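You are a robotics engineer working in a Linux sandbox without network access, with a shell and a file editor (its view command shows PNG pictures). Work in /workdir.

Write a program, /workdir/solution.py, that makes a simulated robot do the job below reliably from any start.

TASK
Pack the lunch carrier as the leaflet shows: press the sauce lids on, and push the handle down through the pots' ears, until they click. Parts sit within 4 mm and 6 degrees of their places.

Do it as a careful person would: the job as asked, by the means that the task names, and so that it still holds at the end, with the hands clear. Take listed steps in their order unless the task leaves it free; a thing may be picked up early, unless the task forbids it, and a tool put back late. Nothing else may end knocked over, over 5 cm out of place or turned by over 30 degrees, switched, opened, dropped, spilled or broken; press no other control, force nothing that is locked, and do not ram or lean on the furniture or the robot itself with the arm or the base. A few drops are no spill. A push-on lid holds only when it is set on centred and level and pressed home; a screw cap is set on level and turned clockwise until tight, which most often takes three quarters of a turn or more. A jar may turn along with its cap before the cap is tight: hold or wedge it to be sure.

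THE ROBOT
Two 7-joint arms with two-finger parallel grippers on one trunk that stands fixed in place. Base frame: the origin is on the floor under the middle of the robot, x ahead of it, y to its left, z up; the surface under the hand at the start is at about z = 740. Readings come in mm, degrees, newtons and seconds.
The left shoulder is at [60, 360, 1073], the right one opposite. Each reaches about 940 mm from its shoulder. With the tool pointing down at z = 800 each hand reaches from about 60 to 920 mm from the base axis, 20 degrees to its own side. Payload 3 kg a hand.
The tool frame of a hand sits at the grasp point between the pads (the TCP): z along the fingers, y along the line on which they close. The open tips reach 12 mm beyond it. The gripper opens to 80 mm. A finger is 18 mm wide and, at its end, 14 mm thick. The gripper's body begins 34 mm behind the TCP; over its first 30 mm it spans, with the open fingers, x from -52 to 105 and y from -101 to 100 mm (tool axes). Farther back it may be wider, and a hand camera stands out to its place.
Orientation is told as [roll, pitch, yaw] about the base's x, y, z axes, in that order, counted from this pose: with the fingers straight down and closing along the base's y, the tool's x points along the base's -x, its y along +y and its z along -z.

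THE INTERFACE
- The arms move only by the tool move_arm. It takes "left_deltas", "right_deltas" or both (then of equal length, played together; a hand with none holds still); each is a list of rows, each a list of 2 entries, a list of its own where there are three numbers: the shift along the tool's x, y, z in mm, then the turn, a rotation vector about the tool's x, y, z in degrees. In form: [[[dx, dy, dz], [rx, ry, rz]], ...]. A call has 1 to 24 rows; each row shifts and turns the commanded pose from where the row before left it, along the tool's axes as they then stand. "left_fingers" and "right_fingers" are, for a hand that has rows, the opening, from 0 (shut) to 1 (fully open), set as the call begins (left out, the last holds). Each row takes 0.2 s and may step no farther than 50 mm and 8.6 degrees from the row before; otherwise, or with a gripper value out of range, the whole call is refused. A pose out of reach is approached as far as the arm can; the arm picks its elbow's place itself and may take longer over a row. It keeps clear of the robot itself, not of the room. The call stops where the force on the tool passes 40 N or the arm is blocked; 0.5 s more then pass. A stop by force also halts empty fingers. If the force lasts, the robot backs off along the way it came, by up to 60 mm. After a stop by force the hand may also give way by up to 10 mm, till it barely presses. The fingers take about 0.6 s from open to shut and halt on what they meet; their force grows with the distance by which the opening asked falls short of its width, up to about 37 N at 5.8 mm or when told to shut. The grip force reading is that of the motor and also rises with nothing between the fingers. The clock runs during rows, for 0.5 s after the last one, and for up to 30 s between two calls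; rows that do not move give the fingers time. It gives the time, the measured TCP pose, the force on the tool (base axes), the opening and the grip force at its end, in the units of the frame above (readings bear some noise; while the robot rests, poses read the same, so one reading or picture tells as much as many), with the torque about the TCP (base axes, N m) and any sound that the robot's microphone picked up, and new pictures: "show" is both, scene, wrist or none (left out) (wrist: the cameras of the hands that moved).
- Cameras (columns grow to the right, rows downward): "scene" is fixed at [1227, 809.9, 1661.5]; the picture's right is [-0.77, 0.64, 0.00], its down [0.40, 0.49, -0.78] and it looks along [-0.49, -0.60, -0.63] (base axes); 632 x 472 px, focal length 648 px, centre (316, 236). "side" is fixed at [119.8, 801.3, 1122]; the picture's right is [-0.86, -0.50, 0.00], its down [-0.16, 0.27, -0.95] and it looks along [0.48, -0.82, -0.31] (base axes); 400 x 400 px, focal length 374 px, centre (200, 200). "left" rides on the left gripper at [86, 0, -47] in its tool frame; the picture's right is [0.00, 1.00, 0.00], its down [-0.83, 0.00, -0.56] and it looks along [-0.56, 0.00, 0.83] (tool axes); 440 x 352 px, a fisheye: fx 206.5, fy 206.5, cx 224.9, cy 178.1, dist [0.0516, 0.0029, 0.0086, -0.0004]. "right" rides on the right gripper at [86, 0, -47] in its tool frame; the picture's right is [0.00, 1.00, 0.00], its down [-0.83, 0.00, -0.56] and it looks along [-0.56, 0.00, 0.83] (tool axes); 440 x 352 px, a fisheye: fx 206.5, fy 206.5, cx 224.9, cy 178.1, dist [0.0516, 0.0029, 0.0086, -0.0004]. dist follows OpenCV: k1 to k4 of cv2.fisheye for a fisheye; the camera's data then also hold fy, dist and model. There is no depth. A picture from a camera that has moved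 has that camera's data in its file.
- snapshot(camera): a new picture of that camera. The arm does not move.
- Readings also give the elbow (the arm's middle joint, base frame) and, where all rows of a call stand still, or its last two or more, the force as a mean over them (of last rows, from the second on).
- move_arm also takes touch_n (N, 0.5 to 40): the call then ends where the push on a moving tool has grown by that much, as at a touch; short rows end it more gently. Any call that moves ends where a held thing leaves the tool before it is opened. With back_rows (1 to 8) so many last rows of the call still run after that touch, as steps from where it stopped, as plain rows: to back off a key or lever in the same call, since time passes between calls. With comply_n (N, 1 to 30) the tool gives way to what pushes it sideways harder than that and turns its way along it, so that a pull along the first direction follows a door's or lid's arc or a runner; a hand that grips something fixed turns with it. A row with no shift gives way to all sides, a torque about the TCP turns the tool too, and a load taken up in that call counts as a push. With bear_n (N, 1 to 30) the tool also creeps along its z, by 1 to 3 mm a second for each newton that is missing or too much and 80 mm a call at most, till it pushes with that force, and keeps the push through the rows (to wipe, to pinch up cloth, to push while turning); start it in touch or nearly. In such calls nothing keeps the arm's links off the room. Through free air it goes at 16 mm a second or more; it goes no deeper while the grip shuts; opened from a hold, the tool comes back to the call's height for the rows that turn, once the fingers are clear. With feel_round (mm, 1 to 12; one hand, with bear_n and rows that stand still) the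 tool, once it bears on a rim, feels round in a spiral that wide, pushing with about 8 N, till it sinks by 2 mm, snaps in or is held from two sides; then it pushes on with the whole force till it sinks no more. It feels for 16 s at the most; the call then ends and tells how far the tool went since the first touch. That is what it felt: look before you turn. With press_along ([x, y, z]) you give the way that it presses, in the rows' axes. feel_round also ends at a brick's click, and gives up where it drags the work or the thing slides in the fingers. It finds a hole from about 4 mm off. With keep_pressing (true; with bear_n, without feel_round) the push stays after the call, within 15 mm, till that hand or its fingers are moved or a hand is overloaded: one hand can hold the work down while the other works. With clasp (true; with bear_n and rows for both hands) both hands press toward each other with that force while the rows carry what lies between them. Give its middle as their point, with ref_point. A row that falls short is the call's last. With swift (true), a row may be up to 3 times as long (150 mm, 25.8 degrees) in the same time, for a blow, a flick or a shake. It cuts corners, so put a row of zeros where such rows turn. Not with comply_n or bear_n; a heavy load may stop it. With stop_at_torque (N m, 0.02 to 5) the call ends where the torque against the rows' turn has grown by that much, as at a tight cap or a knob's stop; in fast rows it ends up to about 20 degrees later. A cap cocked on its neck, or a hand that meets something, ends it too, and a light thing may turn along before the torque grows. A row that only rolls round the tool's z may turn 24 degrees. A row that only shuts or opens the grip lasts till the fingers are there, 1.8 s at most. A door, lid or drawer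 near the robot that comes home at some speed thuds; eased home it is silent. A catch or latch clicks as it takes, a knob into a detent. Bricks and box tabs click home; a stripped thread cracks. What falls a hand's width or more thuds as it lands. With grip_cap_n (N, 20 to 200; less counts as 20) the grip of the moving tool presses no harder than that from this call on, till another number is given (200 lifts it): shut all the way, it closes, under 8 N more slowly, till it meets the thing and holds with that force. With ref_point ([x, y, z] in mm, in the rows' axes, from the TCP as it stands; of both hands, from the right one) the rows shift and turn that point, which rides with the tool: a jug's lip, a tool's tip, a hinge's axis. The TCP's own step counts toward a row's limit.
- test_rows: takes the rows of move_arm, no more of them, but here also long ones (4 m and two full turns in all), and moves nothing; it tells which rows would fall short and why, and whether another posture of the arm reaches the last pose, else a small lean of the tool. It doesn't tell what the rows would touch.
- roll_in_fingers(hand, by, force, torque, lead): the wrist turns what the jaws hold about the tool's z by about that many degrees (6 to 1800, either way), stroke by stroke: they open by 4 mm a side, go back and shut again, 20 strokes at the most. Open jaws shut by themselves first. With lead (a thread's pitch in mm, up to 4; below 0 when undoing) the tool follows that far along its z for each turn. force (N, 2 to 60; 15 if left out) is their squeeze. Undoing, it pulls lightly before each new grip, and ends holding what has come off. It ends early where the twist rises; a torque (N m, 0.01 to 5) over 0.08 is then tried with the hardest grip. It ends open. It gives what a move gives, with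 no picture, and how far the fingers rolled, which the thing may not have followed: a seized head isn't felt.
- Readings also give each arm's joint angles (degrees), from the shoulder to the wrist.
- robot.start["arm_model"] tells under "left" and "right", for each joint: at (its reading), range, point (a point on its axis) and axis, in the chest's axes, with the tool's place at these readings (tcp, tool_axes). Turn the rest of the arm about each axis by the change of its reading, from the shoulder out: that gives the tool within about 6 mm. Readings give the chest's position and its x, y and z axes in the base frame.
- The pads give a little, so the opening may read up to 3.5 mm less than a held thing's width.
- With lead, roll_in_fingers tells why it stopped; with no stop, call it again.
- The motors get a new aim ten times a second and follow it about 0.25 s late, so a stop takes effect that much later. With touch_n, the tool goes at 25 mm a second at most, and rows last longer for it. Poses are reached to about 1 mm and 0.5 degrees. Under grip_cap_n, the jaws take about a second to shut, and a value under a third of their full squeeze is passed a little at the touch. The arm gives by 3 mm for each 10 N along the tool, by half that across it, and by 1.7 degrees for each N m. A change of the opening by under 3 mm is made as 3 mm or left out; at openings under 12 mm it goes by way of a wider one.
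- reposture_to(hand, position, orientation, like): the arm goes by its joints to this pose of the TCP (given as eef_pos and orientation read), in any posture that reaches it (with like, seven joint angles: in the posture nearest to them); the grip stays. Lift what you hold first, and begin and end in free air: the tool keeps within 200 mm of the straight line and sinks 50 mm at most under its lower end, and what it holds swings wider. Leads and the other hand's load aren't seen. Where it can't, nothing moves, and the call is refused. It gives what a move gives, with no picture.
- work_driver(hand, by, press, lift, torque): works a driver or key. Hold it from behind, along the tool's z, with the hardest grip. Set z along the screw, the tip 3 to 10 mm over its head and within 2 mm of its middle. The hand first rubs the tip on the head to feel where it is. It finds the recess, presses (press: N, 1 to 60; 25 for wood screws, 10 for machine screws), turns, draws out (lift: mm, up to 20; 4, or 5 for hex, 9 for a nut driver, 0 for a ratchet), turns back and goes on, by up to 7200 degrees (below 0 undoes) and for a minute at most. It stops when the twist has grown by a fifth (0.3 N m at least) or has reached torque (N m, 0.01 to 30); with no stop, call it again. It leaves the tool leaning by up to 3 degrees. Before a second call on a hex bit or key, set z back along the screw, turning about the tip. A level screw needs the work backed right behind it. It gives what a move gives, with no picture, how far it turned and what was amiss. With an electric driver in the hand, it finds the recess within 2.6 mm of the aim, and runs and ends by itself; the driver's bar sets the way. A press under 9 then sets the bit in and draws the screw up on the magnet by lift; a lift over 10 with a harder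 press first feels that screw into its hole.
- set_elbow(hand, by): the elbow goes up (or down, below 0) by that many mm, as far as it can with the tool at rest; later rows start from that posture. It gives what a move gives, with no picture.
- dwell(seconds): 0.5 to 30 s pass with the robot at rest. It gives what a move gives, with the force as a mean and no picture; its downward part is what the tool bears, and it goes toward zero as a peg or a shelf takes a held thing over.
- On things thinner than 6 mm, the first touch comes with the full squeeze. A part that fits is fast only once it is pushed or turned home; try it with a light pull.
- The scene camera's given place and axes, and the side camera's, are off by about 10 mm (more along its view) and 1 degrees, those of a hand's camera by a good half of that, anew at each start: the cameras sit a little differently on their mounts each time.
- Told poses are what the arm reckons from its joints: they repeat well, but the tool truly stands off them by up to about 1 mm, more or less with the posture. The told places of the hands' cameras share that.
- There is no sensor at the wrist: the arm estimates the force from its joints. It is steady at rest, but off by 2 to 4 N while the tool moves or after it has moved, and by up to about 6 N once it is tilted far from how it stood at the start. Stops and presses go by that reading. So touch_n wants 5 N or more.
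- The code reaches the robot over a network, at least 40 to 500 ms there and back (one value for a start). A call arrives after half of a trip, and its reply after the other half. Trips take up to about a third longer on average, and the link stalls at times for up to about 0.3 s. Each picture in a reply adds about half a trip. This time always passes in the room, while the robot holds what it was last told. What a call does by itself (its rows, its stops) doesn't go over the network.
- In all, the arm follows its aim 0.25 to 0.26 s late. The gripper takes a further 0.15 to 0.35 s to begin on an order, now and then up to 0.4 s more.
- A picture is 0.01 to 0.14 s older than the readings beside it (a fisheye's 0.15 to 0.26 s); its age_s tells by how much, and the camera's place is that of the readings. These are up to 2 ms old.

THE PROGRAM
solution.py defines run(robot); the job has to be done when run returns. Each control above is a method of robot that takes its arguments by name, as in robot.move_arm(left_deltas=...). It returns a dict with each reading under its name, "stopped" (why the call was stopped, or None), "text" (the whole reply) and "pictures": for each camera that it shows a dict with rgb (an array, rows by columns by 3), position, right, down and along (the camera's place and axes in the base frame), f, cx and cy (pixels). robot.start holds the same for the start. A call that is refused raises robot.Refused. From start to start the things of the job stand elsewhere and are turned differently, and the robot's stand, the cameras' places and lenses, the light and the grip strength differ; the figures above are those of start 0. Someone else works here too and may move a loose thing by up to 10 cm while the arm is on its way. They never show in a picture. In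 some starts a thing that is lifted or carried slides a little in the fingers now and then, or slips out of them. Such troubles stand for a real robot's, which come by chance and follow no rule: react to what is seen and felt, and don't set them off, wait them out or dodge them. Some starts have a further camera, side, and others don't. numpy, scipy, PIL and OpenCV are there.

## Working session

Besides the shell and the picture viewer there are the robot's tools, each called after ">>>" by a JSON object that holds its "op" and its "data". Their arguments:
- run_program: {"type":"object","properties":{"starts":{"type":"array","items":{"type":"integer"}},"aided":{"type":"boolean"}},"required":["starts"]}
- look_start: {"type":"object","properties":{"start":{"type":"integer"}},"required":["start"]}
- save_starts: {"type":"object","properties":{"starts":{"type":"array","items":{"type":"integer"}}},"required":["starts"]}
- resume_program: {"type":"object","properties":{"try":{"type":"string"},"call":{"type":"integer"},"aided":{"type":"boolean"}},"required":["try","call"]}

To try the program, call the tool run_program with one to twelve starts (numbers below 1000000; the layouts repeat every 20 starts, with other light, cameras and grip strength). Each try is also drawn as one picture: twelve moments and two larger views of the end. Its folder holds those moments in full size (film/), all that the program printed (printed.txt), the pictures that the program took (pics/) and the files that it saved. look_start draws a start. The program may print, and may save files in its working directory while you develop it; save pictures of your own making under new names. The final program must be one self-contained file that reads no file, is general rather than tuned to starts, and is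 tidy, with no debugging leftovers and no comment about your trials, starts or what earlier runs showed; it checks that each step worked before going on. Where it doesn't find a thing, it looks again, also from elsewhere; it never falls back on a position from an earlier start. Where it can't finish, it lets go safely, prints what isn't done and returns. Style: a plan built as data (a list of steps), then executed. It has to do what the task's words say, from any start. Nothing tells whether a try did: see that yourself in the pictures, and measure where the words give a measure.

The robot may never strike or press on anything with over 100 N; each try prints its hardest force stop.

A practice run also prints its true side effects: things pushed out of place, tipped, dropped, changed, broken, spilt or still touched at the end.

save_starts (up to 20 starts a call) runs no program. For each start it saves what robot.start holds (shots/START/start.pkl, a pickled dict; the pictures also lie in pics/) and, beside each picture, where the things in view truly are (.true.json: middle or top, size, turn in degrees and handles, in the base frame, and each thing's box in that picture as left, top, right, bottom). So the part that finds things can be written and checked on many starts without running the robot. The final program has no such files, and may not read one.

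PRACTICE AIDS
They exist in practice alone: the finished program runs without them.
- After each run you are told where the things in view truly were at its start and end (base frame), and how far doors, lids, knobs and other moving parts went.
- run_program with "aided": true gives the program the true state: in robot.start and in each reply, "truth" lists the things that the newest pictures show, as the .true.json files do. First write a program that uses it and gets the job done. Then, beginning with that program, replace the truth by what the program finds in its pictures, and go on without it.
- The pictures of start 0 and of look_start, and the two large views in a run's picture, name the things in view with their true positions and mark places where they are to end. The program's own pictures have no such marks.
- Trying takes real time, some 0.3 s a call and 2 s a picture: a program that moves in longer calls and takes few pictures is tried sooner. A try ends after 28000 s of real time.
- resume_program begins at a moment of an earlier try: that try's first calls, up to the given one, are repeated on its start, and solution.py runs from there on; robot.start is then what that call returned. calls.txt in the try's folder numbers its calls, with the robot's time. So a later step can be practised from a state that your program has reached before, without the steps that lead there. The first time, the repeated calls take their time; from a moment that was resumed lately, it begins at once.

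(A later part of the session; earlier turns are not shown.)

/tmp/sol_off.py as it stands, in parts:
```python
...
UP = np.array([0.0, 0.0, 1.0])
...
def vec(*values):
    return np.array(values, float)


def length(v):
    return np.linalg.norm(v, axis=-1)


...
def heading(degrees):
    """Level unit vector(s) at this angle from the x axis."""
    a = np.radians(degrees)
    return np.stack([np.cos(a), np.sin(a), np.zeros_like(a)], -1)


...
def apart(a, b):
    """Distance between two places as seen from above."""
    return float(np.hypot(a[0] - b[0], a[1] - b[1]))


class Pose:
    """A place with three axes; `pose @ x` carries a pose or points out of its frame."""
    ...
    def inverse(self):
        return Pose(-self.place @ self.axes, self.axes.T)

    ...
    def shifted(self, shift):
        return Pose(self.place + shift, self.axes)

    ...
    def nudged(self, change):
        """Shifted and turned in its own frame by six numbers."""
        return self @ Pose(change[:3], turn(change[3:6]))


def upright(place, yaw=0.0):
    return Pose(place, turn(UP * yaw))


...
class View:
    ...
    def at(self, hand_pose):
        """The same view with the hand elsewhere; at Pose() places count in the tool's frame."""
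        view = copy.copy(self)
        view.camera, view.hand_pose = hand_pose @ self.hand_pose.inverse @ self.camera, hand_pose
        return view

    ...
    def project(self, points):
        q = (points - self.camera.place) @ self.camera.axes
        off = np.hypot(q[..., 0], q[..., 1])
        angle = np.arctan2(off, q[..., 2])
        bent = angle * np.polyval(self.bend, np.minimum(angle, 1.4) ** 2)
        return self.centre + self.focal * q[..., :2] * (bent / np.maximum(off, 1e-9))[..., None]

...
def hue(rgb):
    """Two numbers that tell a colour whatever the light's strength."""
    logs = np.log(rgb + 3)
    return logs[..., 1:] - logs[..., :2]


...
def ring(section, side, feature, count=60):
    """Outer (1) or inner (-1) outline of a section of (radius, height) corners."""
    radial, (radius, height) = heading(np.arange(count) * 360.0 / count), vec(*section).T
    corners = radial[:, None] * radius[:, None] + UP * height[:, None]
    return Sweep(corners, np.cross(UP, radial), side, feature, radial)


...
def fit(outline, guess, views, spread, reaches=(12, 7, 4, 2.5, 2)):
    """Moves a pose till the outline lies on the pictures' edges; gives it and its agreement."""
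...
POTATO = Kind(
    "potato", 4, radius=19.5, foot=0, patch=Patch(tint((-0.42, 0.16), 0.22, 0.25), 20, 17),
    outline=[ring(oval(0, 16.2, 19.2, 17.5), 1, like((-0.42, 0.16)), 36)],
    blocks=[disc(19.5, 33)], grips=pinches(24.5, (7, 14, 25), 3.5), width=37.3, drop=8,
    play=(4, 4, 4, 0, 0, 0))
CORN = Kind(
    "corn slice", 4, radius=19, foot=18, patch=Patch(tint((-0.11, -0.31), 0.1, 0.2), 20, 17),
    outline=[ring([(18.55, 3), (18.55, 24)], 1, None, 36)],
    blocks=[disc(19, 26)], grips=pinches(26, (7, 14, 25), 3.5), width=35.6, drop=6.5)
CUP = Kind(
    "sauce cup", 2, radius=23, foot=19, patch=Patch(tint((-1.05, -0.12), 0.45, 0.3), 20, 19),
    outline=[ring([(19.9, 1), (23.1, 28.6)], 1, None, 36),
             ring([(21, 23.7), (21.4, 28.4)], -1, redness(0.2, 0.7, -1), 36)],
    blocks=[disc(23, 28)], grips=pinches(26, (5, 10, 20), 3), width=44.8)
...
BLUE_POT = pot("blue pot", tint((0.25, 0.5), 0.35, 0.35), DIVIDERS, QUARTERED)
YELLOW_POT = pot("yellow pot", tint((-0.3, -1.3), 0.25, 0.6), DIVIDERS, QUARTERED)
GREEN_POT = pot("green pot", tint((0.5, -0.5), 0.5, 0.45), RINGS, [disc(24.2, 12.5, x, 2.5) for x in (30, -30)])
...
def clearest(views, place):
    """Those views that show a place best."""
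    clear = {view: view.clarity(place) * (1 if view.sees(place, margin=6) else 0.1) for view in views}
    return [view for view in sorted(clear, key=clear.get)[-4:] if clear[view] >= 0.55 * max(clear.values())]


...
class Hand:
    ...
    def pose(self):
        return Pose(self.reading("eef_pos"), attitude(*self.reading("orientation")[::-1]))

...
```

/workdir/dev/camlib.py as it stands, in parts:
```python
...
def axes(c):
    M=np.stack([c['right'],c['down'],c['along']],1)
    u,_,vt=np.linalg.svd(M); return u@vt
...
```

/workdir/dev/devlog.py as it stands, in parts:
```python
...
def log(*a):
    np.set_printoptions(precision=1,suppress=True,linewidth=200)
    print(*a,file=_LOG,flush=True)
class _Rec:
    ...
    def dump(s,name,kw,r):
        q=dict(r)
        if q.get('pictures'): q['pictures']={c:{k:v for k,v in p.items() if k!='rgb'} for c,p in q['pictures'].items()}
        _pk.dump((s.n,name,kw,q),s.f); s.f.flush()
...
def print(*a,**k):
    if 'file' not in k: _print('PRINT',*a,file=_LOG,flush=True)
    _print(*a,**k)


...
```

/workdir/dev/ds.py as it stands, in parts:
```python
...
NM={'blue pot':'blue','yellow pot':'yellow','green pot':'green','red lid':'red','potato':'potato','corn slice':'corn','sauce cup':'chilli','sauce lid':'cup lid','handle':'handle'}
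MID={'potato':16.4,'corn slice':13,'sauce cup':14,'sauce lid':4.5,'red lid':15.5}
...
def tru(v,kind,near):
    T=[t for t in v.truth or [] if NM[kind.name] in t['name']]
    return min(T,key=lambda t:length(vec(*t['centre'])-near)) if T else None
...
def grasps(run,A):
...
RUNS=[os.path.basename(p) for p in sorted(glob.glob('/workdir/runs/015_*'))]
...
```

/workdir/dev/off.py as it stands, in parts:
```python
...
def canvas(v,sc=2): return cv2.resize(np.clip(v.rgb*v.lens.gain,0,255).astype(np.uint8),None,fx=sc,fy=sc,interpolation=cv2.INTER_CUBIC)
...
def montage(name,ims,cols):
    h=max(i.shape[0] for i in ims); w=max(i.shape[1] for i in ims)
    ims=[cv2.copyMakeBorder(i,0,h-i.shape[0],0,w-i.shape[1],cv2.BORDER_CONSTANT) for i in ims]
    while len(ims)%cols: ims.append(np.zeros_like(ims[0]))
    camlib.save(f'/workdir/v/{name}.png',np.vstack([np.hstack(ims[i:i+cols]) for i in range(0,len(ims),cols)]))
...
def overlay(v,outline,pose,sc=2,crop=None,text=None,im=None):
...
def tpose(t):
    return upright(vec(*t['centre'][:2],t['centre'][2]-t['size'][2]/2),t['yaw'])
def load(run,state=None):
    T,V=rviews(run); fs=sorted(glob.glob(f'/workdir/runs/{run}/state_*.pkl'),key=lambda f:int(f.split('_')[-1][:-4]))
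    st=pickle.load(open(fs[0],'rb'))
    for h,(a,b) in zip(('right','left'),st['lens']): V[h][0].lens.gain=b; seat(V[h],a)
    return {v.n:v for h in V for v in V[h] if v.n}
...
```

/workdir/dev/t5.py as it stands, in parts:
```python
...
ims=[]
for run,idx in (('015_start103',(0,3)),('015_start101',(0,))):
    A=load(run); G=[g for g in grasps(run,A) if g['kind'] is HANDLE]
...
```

```bash
cd /workdir; sed -n '/take.*handle/,$p' runs/015_start108/log.txt | sed -n '12,52p' | sed 's/  */ /g' | cut -c1-190; sed -n '/take.*handle/,$p' runs/015_start101/log.txt | sed -n '14,52p' | sed 's/  */ /g' | cut -c1-190; ls runs/015_start108
```

```text
TAG set handle
 #574 r t1033 n17 [629.4, -232.8, 981.8] [0.0, -0.2, 1.9] F [-0.1, -0.2, -1.7] g 2.6 40.5
 #575 r t1034 n1 {'show': 'wrist'} [629.5, -233.2, 981.7] [0.0, -0.2, 1.8] F [0.0, -0.1, -1.8] g 2.6 40.6
HOLD handle slide(tool) [-1.6 -0.2 1.9] rot [-0.4 2.2 -0.2] agree 0.86 used True
FOLLOW True red lid[ 642.8 -253.8 883.4]y-86.7t0.0 moved [-0.2 0.5] 0.0 agree 0.54 | true-est [ 0.2 -0.2 -0.9] tilt 0
 #576 r t1037 n12 [627.6, -182.1, 1076.1] [-0.3, -56.7, 1.7] F [1.3, -0.7, -1.3] g 2.6 39.8 J [ -16 -2 29 129 -110 10 118]
 #577 r t1041 n2 [627.6, -181.7, 1051.3] [-0.6, -57.3, 2.1] F [1.2, -0.9, 2.3] g 2.6 40.2 J [ 106 -26 -87 133 -118 33 108]
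 #578 r t1043 n24 {'touch_n': 7} [627.9, -182.4, 1031.9] [-0.5, -57.4, 1.9] F [1.8, -0.5, 1.3] g 2.6 40.2 J [ 110 -35 -89 134 -122 40 106] stopped in row 8 (right hand): the force on the too
LOWER short 110.2 end [ 640.3 -255.2 944.8]y92.0t0.0 is [ 639.4 -254.7 1055.3]y92.0t0.4
 #579 r t1045 n3 [628.3, -181.5, 1035.6] [0.4, -56.8, 1.1] F [0.8, -0.4, 0.1] g 2.6 39.9 J [ 110 -35 -89 134 -121 39 105]
 #580 r t1050 n24 {'touch_n': 7} [628.5, -180.7, 948.1] [0.3, -56.8, 1.2] F [0.7, -0.3, 0.4] g 2.6 40.1 J [ 119 -52 -99 136 -137 52 107]
 #581 r t1051 n8 {'touch_n': 7} [628.3, -180.4, 942.8] [0.2, -56.8, 1.3] F [1.6, -1.5, 1.8] g 2.6 39.8 J [ 119 -55 -99 136 -138 54 106] stopped in row 3 (right hand): the force on the tool c
 #582 r t1053 n3 [628.2, -180.0, 946.7] [-0.3, -56.9, 1.7] F [-0.2, -2.3, -0.1] g 2.6 40.1 J [ 118 -55 -99 136 -138 54 105]
 #583 r t1054 n10 {'touch_n': 7} [628.9, -179.3, 942.7] [-0.3, -57.1, 1.7] F [0.2, -1.4, 2.0] g 2.6 40.2 J [ 119 -55 -99 136 -138 54 106] stopped in row 4 (right hand): the force on the tool
 #584 r t1056 n3 [628.4, -182.2, 946.5] [0.1, -57.1, 1.4] F [0.9, 0.2, -0.3] g 2.6 39.9 J [ 118 -55 -99 136 -138 54 106]
 #585 r t1058 n10 {'touch_n': 7} [628.7, -182.5, 921.8] [0.0, -57.1, 1.4] F [0.4, -0.1, 0.8] g 2.6 39.7 J [ 120 -56 -102 136 -142 55 107]
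THREAD short 0.1 is [ 640.2 -254.9 944.8]y91.9t0.1
 #586 r t1060 n5 {'fingers': 0.17} [628.7, -182.7, 921.9] [0.1, -57.1, 1.4] F [0.8, -0.1, 2.0] g 13.4 0.1 J [ 120 -56 -102 136 -142 55 107]
 #587 r t1062 n7 [590.8, -184.1, 946.0] [0.0, -57.1, 1.4] F [2.0, -0.5, 0.9] g 13.4 0.0 J [ 113 -57 -95 143 -139 58 105]
TAG inspect handle
 #588 r t1063 n1 {'show': 'wrist'} [590.9, -183.9, 946.0] [0.0, -57.1, 1.4] F [2.0, -0.5, 1.0] g 13.4 0.1 J [ 113 -57 -95 143 -139 58 105]
 #589 r t1066 n10 [590.7, -183.3, 1026.2] [0.2, 0.0, 1.4] F [-1.5, 1.5, -2.2] g 13.4 0.1
 #590 r t1067 n1 {'show': 'wrist'} [590.8, -183.5, 1026.1] [0.2, 0.0, 1.4] F [-1.5, 1.4, -2.3] g 13.4 0.1
CHECK handle err [ 1.8 3. -1.7]y0.2t8.3 agree 0.37
INSPECT True
 #591 r t1069 n6 {'fingers': 0.45} [640.5, -255.4, 992.6] [0.2, 0.0, 1.9] F [-0.3, 1.9, -1.5] g 35.5 0.1
 #592 r t1071 n6 [641.7, -254.7, 964.4] [-0.1, 0.0, 2.2] F [-1.9, -2.3, 17.2] g 35.5 0.2
 #593 r t1072 n7 {'touch_n': 7} [641.5, -254.3, 964.5] [0.0, 0.1, 2.2] F [-0.5, 0.3, 0.2] g 35.5 0.6 stopped in row 3 (right hand): the force on the tool changed by as much as was asked; the
 #594 r t1074 n5 {'grip_cap_n': 200, 'fingers': 0.0} [641.5, -254.7, 964.5] [0.0, 0.1, 2.2] F [-0.2, -0.5, 2.1] g 0.0 27.9
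TAG press
 #595 r t1077 n10 {'bear_n': 24} [642.2, -254.6, 964.5] [0.0, -0.1, 2.2] F [-1.9, -0.6, 23.7] g 0.0 27.5
 #596 r t1079 n10 {'bear_n': 30} [642.5, -254.4, 964.5] [0.0, -0.1, 2.2] F [-2.4, -1.3, 30.1] g 0.0 28.0
PRESS False z 964.5
 #597 r t1083 n5 {'fingers': 0.45} [643.7, -255.3, 964.4] [0.0, 0.1, 2.2] F [-0.6, 1.9, -0.3] g 36.0 0.0
 #598 r t1085 n8 [642.2, -255.3, 1011.1] [0.1, 0.1, 2.2] F [-1.5, 0.0, -0.7] g 36.0 0.1
STATE 598
TAG take right cost 15 handle[ 640.3 -255.2 944.8]y-88.0t0.0 pick [ 634.3 -327.9 922.8]rpy[ -0. -55. 2.] put [ 634.3 -327.9 922.8]rpy[ -0. -55. 2.]
 #599 r t1088 n10 {'fingers': 0.2} [633.6, -327.6, 1053.1] [-0.4, -55.2, 2.2] F [1.1, -0.1, 1.9] g 16.0 0.0 J [ 89 -64 -83 139 -122 44 75]
 #600 r t1089 n1 {'show': 'wrist'} [633.8, -327.7, 1052.8] [-0.4, -55.1, 2.1] F [1.0, -0.2, 1.8] g 16.0 0.2 J [ 89 -63 -83 139 -122 44 75]
 #601 r t1091 n7 [601.1, -328.1, 945.4] [-0.4, -55.2, 2.1] F [1.3, -0.2, 0.8] g 16.0 0.0 J [ 90 -67 -96 144 -142 46 86]
 #602 r t1092 n1 {'show': 'wrist'} [601.0, -328.3, 945.4] [-0.4, -55.1, 2.1] F [1.4, -0.1, 0.6] g 16.0 0.0 J [ 90 -67 -96 144 -142 46 86]
 #363 r t685 n17 [630.0, -79.5, 981.4] [0.0, 0.1, 1.9] F [2.1, 1.0, -1.4] g 2.5 44.1
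 #364 r t686 n1 {'show': 'wrist'} [629.9, -79.5, 981.5] [-0.1, 0.0, 1.9] F [0.6, 0.9, -0.9] g 2.5 44.0
HOLD handle slide(tool) [-1.3 0.1 0.7] rot [0. 0.2 0. ] agree 0.86 used False
FOLLOW True red lid[ 638. -100.9 883. ]y92.5t0.0 moved [-0.5 -0.1] 0.0 agree 0.62 | true-est [ 1. -1.1 -0.5] tilt 0
 #365 r t690 n12 [629.9, -29.8, 1077.2] [-0.1, -54.8, 2.0] F [1.6, -1.9, -0.5] g 2.5 43.8 J [ 2 8 29 120 -88 26 103]
 #366 r t691 n2 [629.6, -29.8, 1052.0] [-0.2, -54.8, 2.1] F [0.7, -0.6, -0.5] g 2.5 44.4 J [ 3 11 29 120 -94 27 108]
 #367 r t696 n24 {'touch_n': 7} [628.6, -30.2, 962.7] [-0.2, -54.8, 2.0] F [2.5, -0.8, -0.9] g 2.5 44.6 J [ -16 27 51 120 -114 40 119]
 #368 r t699 n12 {'touch_n': 7} [628.3, -29.5, 920.9] [-0.2, -54.9, 2.1] F [0.9, 0.3, 2.1] g 2.5 44.1 J [ -22 39 59 121 -123 50 119]
LOWER short -1.2 end [ 639.7 -102.1 944.4]y91.7t0.0 is [ 638.2 -101.7 943.4]y91.9t0.1
THREAD short -1.2 is [ 638.2 -101.7 943.4]y91.9t0.1
 #369 r t701 n5 {'fingers': 0.17} [627.7, -30.6, 919.9] [-0.1, -54.9, 2.1] F [1.0, -0.6, -1.1] g 13.6 0.1 J [ -22 39 59 121 -123 50 119]
 #370 r t703 n6 [591.5, -31.4, 945.7] [-0.1, -54.9, 2.1] F [0.1, -0.1, 0.6] g 13.6 0.0 J [ -30 36 68 128 -120 52 119]
TAG inspect handle
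 #371 r t704 n1 {'show': 'wrist'} [591.6, -31.3, 945.6] [-0.1, -54.9, 2.1] F [0.4, -0.2, 0.5] g 13.6 0.1 J [ -30 36 68 127 -120 52 119]
 #372 r t707 n10 [590.7, -31.0, 1025.6] [0.4, 0.2, 2.1] F [1.8, 0.4, 0.0] g 13.6 0.0
 #373 r t708 n1 {'show': 'wrist'} [591.0, -31.0, 1025.6] [0.4, 0.1, 2.1] F [2.0, 0.3, 0.2] g 13.6 0.1
CHECK handle err [-2.3 -0.1 -0.5]y0.8t3.3 agree 0.31
INSPECT True
 #374 r t710 n6 {'fingers': 0.45} [638.9, -102.4, 992.1] [-0.3, 0.0, 1.7] F [-1.0, 0.0, 1.4] g 36.6 0.1
 #375 r t712 n6 [639.7, -101.1, 965.1] [-0.3, -0.2, 1.7] F [-0.9, -1.5, 21.8] g 36.3 0.1
 #376 r t714 n7 {'touch_n': 7} [638.9, -100.8, 964.2] [0.0, -0.1, 1.7] F [-2.3, 2.7, 3.8] g 36.6 0.2 heard: snap stopped in row 4 (right hand): the force on the tool changed by as much as wa
 #377 r t716 n5 {'grip_cap_n': 200, 'fingers': 0.0} [638.6, -101.8, 964.5] [0.0, -0.1, 1.7] F [-0.7, 1.5, 5.9] g 0.0 30.2
TAG press
 #378 r t718 n10 {'bear_n': 24} [638.9, -101.4, 964.4] [0.0, -0.2, 1.7] F [-3.7, -2.4, 25.0] g 0.0 29.8
PRESS True z 964.4
 #379 r t721 n5 {'fingers': 0.45} [639.0, -101.4, 964.5] [0.0, -0.1, 1.7] F [0.5, 2.4, 2.3] g 36.0 0.1
 #380 r t723 n7 [639.1, -101.9, 1014.7] [0.0, -0.1, 1.7] F [0.0, 1.6, 0.1] g 36.0 0.0
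PRINT The lunch carrier is packed.
 #381 r t727 n15 [479.5, -520.2, 1040.6] [0.1, 0.2, 0.2] F [2.2, 0.7, 0.1] g 36.0 0.0
 #382 l t728 n1 [481.4, 520.1, 1041.0] [0.2, 0.0, -0.1] F [-0.4, 0.6, 0.1] g 28.5 0.0
cpu 25.6
calls.txt
film
film.png
log.txt
pics
printed.txt
replies.pkl
solution.py
state_115.pkl
state_134.pkl
state_153.pkl
state_172.pkl
state_191.pkl
state_210.pkl
state_229.pkl
state_248.pkl
state_268.pkl
state_273.pkl
state_302.pkl
state_306.pkl
state_328.pkl
state_368.pkl
state_38.pkl
state_388.pkl
state_407.pkl
state_426.pkl
state_445.pkl
state_464.pkl
state_483.pkl
state_506.pkl
state_529.pkl
state_544.pkl
state_564.pkl
state_58.pkl
state_598.pkl
state_617.pkl
state_637.pkl
state_657.pkl
state_677.pkl
state_697.pkl
state_77.pkl
state_96.pkl
```

```bash
cd /workdir/dev; cat > t7.py <<'EOF'
from ds import *
ims=[]
for run,ns in (('015_start108',(588,590,602)),('015_start101',(371,373)),('015_start103',(None,))):
    A=load(run)
    for n in ns:
        v=A[n or max(A)]; im=canvas(v,1.3); cv2.putText(im,f'{run} {v.n}',(3,16),0,.55,(255,255,0),2); ims.append(im)
        print(run,v.n,[(t['name'][:12],t['centre'],t['yaw'],t['tilt']) for t in v.truth if 'pot ' in t['name']+' ' or 'handle' in t['name'] or 'red' in t['name']])
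montage('a',ims,3)
EOF
python3 t7.py; ls ../runs/015_start108/film; grep -n snap ../runs/015_start103/log.txt | cut -c1-170; tail -12 ../runs/015_start103/log.txt | cut -c1-170
```

```text
015_start108 588 [('blue carrier', [639.0, -256.0, 773.0], -89.0, 0), ('yellow carri', [640.0, -254.0, 818.0], -89.0, 0), ('green carrie', [641.0, -254.0, 863.0], -88.0, 0), ('red carrier ', [643.0, -254.0, 898.0], -135.0, 0)]
015_start108 590 [('blue carrier', [639.0, -256.0, 773.0], -89.0, 0), ('yellow carri', [640.0, -254.0, 818.0], -89.0, 0), ('green carrie', [641.0, -254.0, 863.0], -88.0, 0), ('red carrier ', [643.0, -254.0, 898.0], -135.0, 0)]
015_start108 602 [('blue carrier', [639.0, -255.0, 773.0], -89.0, 0), ('yellow carri', [640.0, -254.0, 818.0], -89.0, 0), ('green carrie', [641.0, -254.0, 863.0], -88.0, 0), ('red carrier ', [643.0, -254.0, 898.0], -135.0, 0)]
015_start101 371 [('blue carrier', [640.0, -101.0, 773.0], -90.0, 0), ('yellow carri', [640.0, -101.0, 818.0], -90.0, 0), ('green carrie', [640.0, -101.0, 863.0], 92.0, 0), ('red carrier ', [639.0, -102.0, 898.0], 152.0, 0)]
015_start101 373 [('blue carrier', [640.0, -101.0, 773.0], -90.0, 0), ('yellow carri', [640.0, -101.0, 818.0], -90.0, 0), ('green carrie', [640.0, -101.0, 863.0], 92.0, 0), ('red carrier ', [639.0, -102.0, 898.0], 152.0, 0)]
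015_start103 641 [('blue carrier', [640.0, -96.0, 773.0], -89.0, 0), ('yellow carri', [639.0, -95.0, 818.0], -86.0, 0), ('green carrie', [640.0, -94.0, 863.0], -85.0, 0), ('red carrier ', [641.0, -94.0, 898.0], 123.0, 0)]
00_0s.png
01_44s.png
02_97s.png
03_161s.png
04_226s.png
05_314s.png
06_430s.png
07_591s.png
08_770s.png
09_951s.png
10_1113s.png
11_1278s.png
551:   #367 l t654 n10  {'bear_n': 24} [644.7, -123.6, 886.5] [0.3, -0.2, -84.7] F [-3.1, 5.7, 24.1] g 0.0 24.3 heard: snap
587:   #390 l t694 n10  {'bear_n': 24} [639.2, -65.4, 886.6] [0.3, -0.1, -84.3] F [-2.3, 4.1, 23.5] g 0.0 28.0 heard: snap
928:   #643 r t1180 n6   [639.7, -94.9, 964.5] [-0.2, -0.1, 3.2] F [-2.3, -2.2, 20.7] g 35.9 0.8 heard: snap
   #643 r t1180 n6   [639.7, -94.9, 964.5] [-0.2, -0.1, 3.2] F [-2.3, -2.2, 20.7] g 35.9 0.8 heard: snap
   #644 r t1182 n7  {'touch_n': 7} [639.6, -94.5, 964.6] [-0.1, -0.1, 3.2] F [-0.8, -0.5, 1.5] g 35.5 0.0 stopped in row 3 (right hand): the force on the tool changed by 
   #645 r t1184 n5  {'grip_cap_n': 200, 'fingers': 0.0} [639.5, -96.0, 964.8] [-0.1, -0.1, 3.2] F [1.3, 0.6, 3.8] g 0.0 27.9
TAG press
   #646 r t1187 n10  {'bear_n': 24} [639.9, -95.6, 964.7] [-0.1, -0.2, 3.2] F [-1.3, -3.0, 24.7] g 0.0 27.9
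PRESS True z 964.7
   #647 r t1190 n5  {'fingers': 0.45} [641.2, -96.1, 964.7] [-0.1, -0.1, 3.2] F [-1.0, 0.8, 0.4] g 36.0 0.1
   #648 r t1192 n7   [639.7, -95.9, 1014.2] [-0.1, -0.1, 3.2] F [0.9, 0.1, -0.5] g 36.0 0.1
PRINT The lunch carrier is packed.
   #649 r t1196 n15   [480.3, -520.2, 1039.1] [0.4, 0.0, 0.1] F [0.7, 1.4, 0.3] g 36.0 0.1
   #650 l t1196 n1   [480.9, 519.8, 1040.0] [-0.1, -0.1, 0.0] F [1.0, 0.5, 0.3] g 79.6 0.0
cpu 39.2
```

View /workdir/v/a.png

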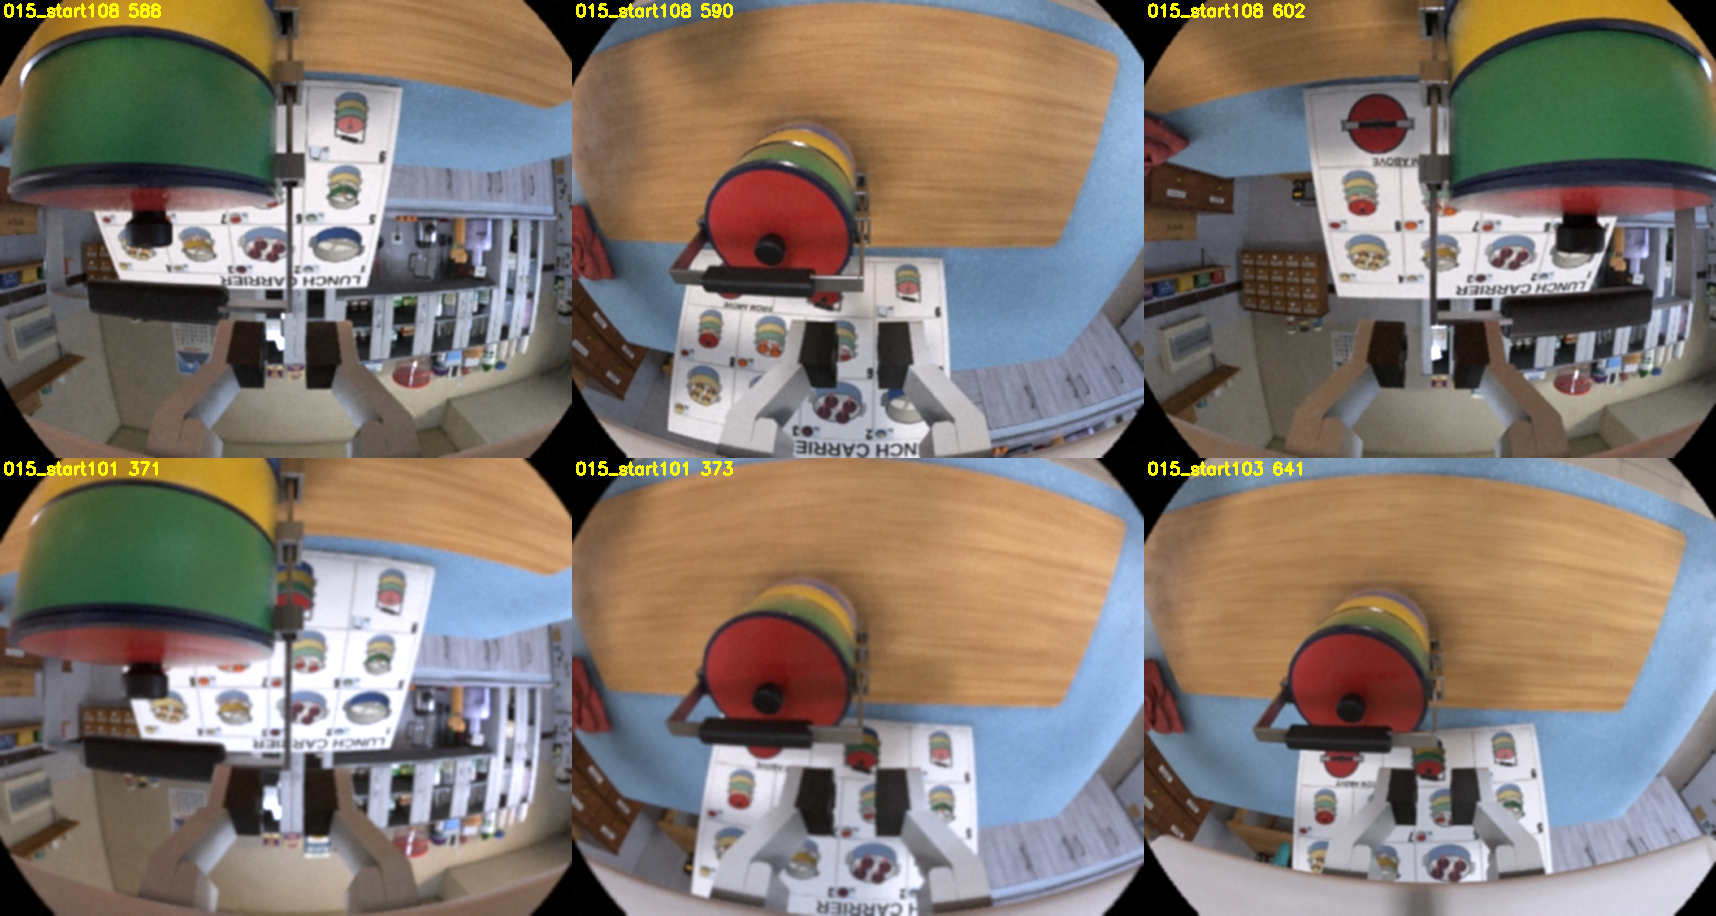

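```bash
cd /workdir/dev; cat > t8.py <<'EOF'
from ds import *
import pickle
rows=[]
def through(v,pose):
    w=copy.copy(v); w.covered=np.ones_like(v.covered)
    cv2.fillConvexPoly(w.covered,cv2.convexHull(v.project(pose@(61*heading(np.arange(0,360,10))+50*UP)).astype(np.int32)),0); return w
rng=np.random.default_rng(0)
YEL=lambda rgb:-np.clip(hue(rgb)[...,1],-0.35,-0.1)*2
O2={POTATO:POTATO.outline,CORN:[ring([(18.55, 3), (18.55, 24)], 1, YEL, 36)],CUP:CUP.outline}
for run in RUNS:
    A=load(run)
    for n,v in A.items():
        if not v.tag.startswith(('inspect','set')) or not v.truth: continue
        for k,H in ((POTATO,BLUE_POT),(CORN,YELLOW_POT),(CUP,GREEN_POT)):
            if k.name not in v.tag: continue
            h=tru(v,H,v.hand_pose.place)
            if not h: continue
            hp=upright(vec(*h['centre'])-25*UP,h['yaw']); ob=apart(v.camera.place,hp.place)/(v.camera.place[2]-hp.place[2]-50)
            if ob>0.6: continue
            hf,ha=fit(H.outline,hp,[v],(8,8,0,0,0,0))
            for t in v.truth:
                c=vec(*t['centre'])
                if NM[k.name] in t['name'] and apart(c,hp.place)<50 and abs(c[2]-hp.place[2]-4.5-MID[k.name])<2:
                    g=Pose((*(c[:2]+rng.normal(0,2,2)),hp.place[2]+4.5)); out=[]
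                    for vv,ol,sp in ((v,k.outline,k.play),(through(v,hp),k.outline,(4,4,0,0,0,0)),(through(v,hp),O2[k],(4,4,0,0,0,0)),(through(v,hp),O2[k],k.play)):
                        p,a=fit(ol,g,[vv],sp); out+=[length(((p@(MID[k.name]*UP)-hf.place)-(c-hp.place))[:2]),a]
                    rows.append((k.name,ob,*out))
for name in ('potato','corn slice','sauce cup'):
    for lo,hi in ((0,.25),(.25,.4),(.4,.6)):
        D=np.array([r[2:] for r in rows if r[0]==name and lo<=r[1]<hi])
        if len(D): print(name,lo,len(D),'rms',np.sqrt((D[:,::2]**2).mean(0)),'max',D[:,::2].max(0),'agree',D[:,1::2].mean(0),'min',D[:,1::2].min(0))
EOF
time python3 t8.py
```

```text
potato 0.25 59 rms [0.84 0.81 0.81 0.84] max [1.5  1.59 1.59 1.5 ] agree [0.89 0.89 0.89 0.89] min [0.73 0.72 0.72 0.73]
potato 0.4 167 rms [1.08 0.96 0.96 1.08] max [2.33 2.32 2.32 2.33] agree [0.86 0.86 0.86 0.86] min [0.66 0.62 0.62 0.66]
corn slice 0.25 51 rms [2.2  2.15 1.46 1.54] max [8.7  9.08 5.48 5.3 ] agree [0.75 0.75 0.69 0.69] min [0.38 0.39 0.34 0.37]
corn slice 0.4 69 rms [1.58 1.65 1.08 1.53] max [7.01 7.67 4.13 4.69] agree [0.74 0.73 0.66 0.66] min [0.38 0.44 0.31 0.33]
sauce cup 0.25 4 rms [0.48 0.34 0.34 0.48] max [0.78 0.48 0.48 0.78] agree [0.92 0.88 0.88 0.92] min [0.89 0.83 0.83 0.89]
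sauce cup 0.4 3 rms [0.59 0.42 0.42 0.59] max [0.79 0.52 0.52 0.79] agree [0.9  0.85 0.85 0.9 ] min [0.85 0.79 0.79 0.85]
real	0m29.804s
user	0m27.996s
sys	0m1.270s
```

```bash
cd /workdir/dev; cat > t9.py <<'EOF'
from ds import *
rng=np.random.default_rng(0); S=[]
for run in RUNS:
    A=load(run)
    for n,v in A.items():
        if not v.tag.startswith(('inspect corn','set corn')) or not v.truth: continue
        k,H=CORN,YELLOW_POT; h=tru(v,H,v.hand_pose.place)
        if not h: continue
        hp=upright(vec(*h['centre'])-25*UP,h['yaw']); ob=apart(v.camera.place,hp.place)/(v.camera.place[2]-hp.place[2]-50)
        if ob>0.6: continue
        hf,ha=fit(H.outline,hp,[v],(8,8,0,0,0,0))
        for t in v.truth:
            c=vec(*t['centre'])
            if 'corn' in t['name'] and apart(c,hp.place)<50 and abs(c[2]-hp.place[2]-17.5)<2:
                S.append((run,v,Pose((*(c+hf.place-hp.place)[:2],hp.place[2]+4.5)),hf))
pickle.dump(S,open('/tmp/corn.pkl','wb'))
E=[]
for run,v,T,hf in S:
    p,a=fit(CORN.outline,T.shifted((*rng.normal(0,2,2),0)),[v],(4,4,0,0,0,0)); E.append((apart(p.place,T.place),run,v,p,a))
E.sort(key=lambda e:-e[0])
montage('a',[overlay(v,CORN.outline,p,4,300,f'{run[-3:]} {v.n} {e:.1f} {a:.2f}') for e,run,v,p,a in E[:12]+E[40::14]],6)
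EOF
python3 t9.py
```

```text
(no output)
```

View /workdir/v/a.png

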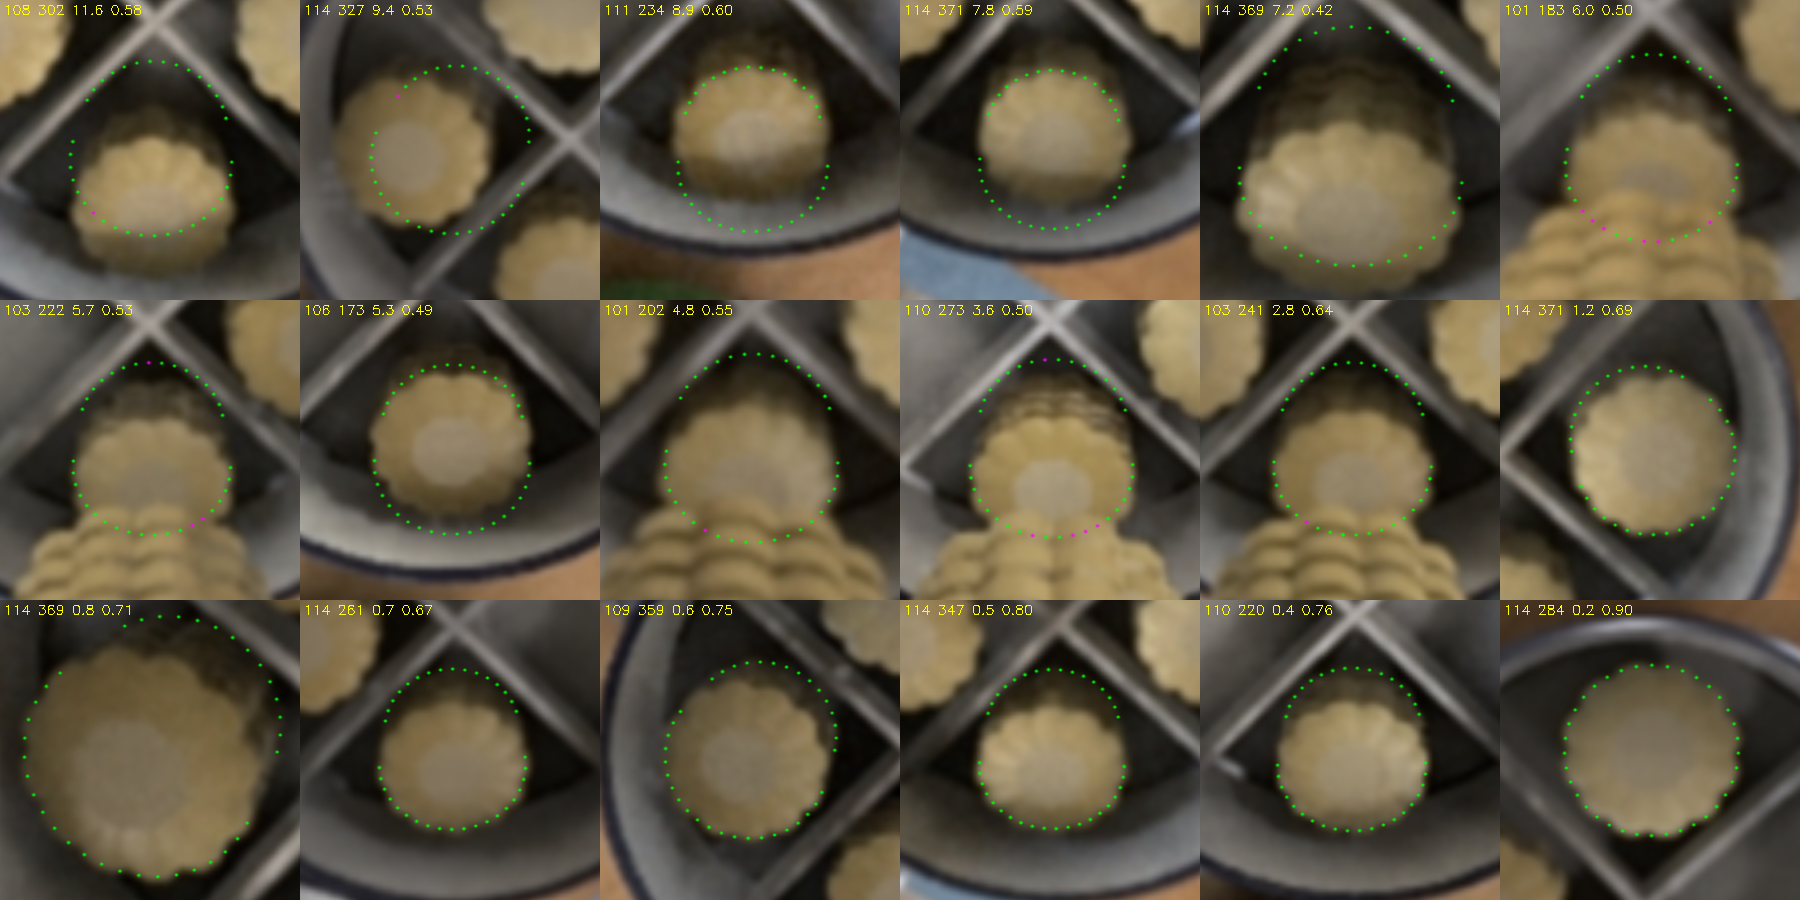

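```bash
cd /workdir/dev; cat > t9.py <<'EOF'
from ds import *
S=pickle.load(open('/tmp/corn.pkl','rb'))
Y1=lambda rgb:(rgb[...,1]-rgb[...,2])/150
Y2=lambda rgb:0.5*np.log(np.maximum(rgb[...,1]-rgb[...,2],0)+15)
for nm,ol in dict(now=CORN.outline,y1=[ring([(18.55,3),(18.55,24)],1,Y1,36)],y2=[ring([(18.55,3),(18.55,24)],1,Y2,36)],topy1=[ring([(18.55,24.5)],1,Y1,36)],topy2=[ring([(18.55,24.5)],1,Y2,36)]).items():
    rng=np.random.default_rng(0); E=[]
    for run,v,T,hf in S:
        ob=apart(v.camera.place,T.place)/(v.camera.place[2]-T.place[2]-26)
        if 'set' in v.tag and ob>.3: continue
        for _ in range(3):
            p,a=fit(ol,T.shifted((*rng.normal(0,2.5,2),0)),[v],(4,4,0,0,0,0)); E.append((ob,apart(p.place,T.place),a))
    E=np.array(E)
    print(nm,*[f'| {len(e)} rms {np.sqrt((e[:,1]**2).mean()):.2f} max {e[:,1].max():.1f} a {e[:,2].mean():.2f} {e[:,2].min():.2f}' for e in (E[E[:,0]<.2],E[(E[:,0]>=.2)&(E[:,0]<.35)],E[E[:,0]>=.35])])
EOF
python3 t9.py
```

```text
now | 84 rms 0.82 max 4.8 a 0.80 0.27 | 21 rms 0.79 max 1.1 a 0.74 0.61 | 117 rms 3.00 max 9.4 a 0.70 0.40
y1 | 84 rms 0.66 max 1.0 a 0.70 0.23 | 21 rms 0.75 max 1.1 a 0.60 0.48 | 117 rms 1.46 max 8.3 a 0.56 0.26
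y2 | 84 rms 0.64 max 1.0 a 0.82 0.64 | 21 rms 0.83 max 1.2 a 0.74 0.66 | 117 rms 0.82 max 4.5 a 0.78 0.34
topy1 | 84 rms 0.58 max 0.9 a 0.70 0.27 | 21 rms 0.68 max 1.2 a 0.82 0.74 | 117 rms 0.79 max 1.7 a 0.86 0.58
topy2 | 84 rms 0.57 max 1.0 a 0.82 0.67 | 21 rms 0.70 max 1.2 a 0.87 0.83 | 117 rms 0.78 max 1.4 a 0.90 0.77
```

```bash
cd /workdir/dev; cat > t10.py <<'EOF'
from ds import *
S=pickle.load(open('/tmp/corn.pkl','rb'))
Y2=lambda rgb:0.5*np.log(np.maximum(rgb[...,1]-rgb[...,2],0)+15)
sil=ring([(18.55,3),(18.55,24)],1,Y2,36); tp=ring([(18.55,24.5)],1,Y2,36)
B=[];F=[];H=[]
for run in RUNS:
    A=load(run); ns=sorted(A)
    for g in grasps(run,A):
        if g['kind'] is not CORN or g['pose'].place[2]>760: continue
        i=ns.index(g['first'].n); vs=[A[ns[i-2]],A[ns[i-1]]]; t=tru(vs[1],CORN,g['pose'].place)
        if t['tilt']<3: B.append((vs,tpose(t)))
        if g['later']:
            v=g['later'][0][0]; t=tru(v,CORN,v.hand_pose.place); H.append((v.at(Pose()),Pose(v.hand_pose.inverse@vec(*t['centre']),g['first'].hand_pose.axes.T).nudged(vec(0,0,-13,0,0,0))))
    V=[A[n] for n in ns if A[n].tag=='begin']
    for t in {tuple(t['centre']):t for v in V for t in v.truth if 'corn' in t['name'] and t['tilt']<3}.values(): F.append((clearest(V,vec(*t['centre'])),tpose(t)))
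P=[([v],T) for _,v,T,_ in S if 'set' not in v.tag]
for nm,ol in dict(now=CORN.outline,sil=[sil],top=[tp],both=[sil,tp],nowtop=CORN.outline+[tp]).items():
    out=[]
    for D in (F,B,P):
        rng=np.random.default_rng(0); E=[]
        for vs,T in D:
            p,a=fit(ol,T.shifted((*rng.normal(0,2.5,2),0)),vs,(8,8,0.5,.3,.3,0)); E.append((apart(p.place,T.place),a))
        e=np.array(E); out.append(f'| {len(e)} rms {np.sqrt((e[:,0]**2).mean()):.2f} max {e[:,0].max():.1f} a {e[:,1].mean():.2f} {e[:,1].min():.2f}')
    E=[]
    for v,T in H:
        p,a=fit(ol,T,[v],(.5,1,4,0,0,0)); E.append(((T.inverse@p).place[2],a))
    e=np.array(E); out.append(f'| held z {e[:,0].mean():.1f}+-{e[:,0].std():.1f} {abs(e[:,0]).max():.1f} a {e[:,1].mean():.2f} {e[:,1].min():.2f}')
    print(nm,*out)
EOF
python3 t10.py
```

```text
now | 47 rms 1.27 max 3.5 a 0.78 0.64 | 40 rms 0.94 max 2.1 a 0.81 0.71 | 57 rms 2.39 max 8.1 a 0.74 0.46 | held z 0.4+-1.0 3.6 a 0.60 0.38
sil | 47 rms 3.12 max 16.8 a 0.53 0.16 | 40 rms 1.65 max 7.1 a 0.42 0.14 | 57 rms 0.74 max 1.4 a 0.80 0.60 | held z 0.0+-0.6 1.5 a 0.62 0.35
top | 47 rms 1.36 max 4.5 a 0.74 0.21 | 40 rms 1.49 max 4.5 a 0.45 0.22 | 57 rms 0.74 max 1.4 a 0.89 0.68 | held z -0.3+-0.6 1.4 a 0.44 0.17
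both | 47 rms 1.73 max 6.6 a 0.62 0.14 | 40 rms 0.99 max 2.1 a 0.43 0.20 | 57 rms 0.70 max 1.2 a 0.84 0.68 | held z -0.1+-0.5 1.2 a 0.53 0.27
nowtop | 47 rms 1.28 max 4.1 a 0.76 0.51 | 40 rms 0.93 max 2.1 a 0.62 0.48 | 57 rms 0.71 max 1.3 a 0.82 0.68 | held z -0.1+-0.5 1.2 a 0.51 0.28
```

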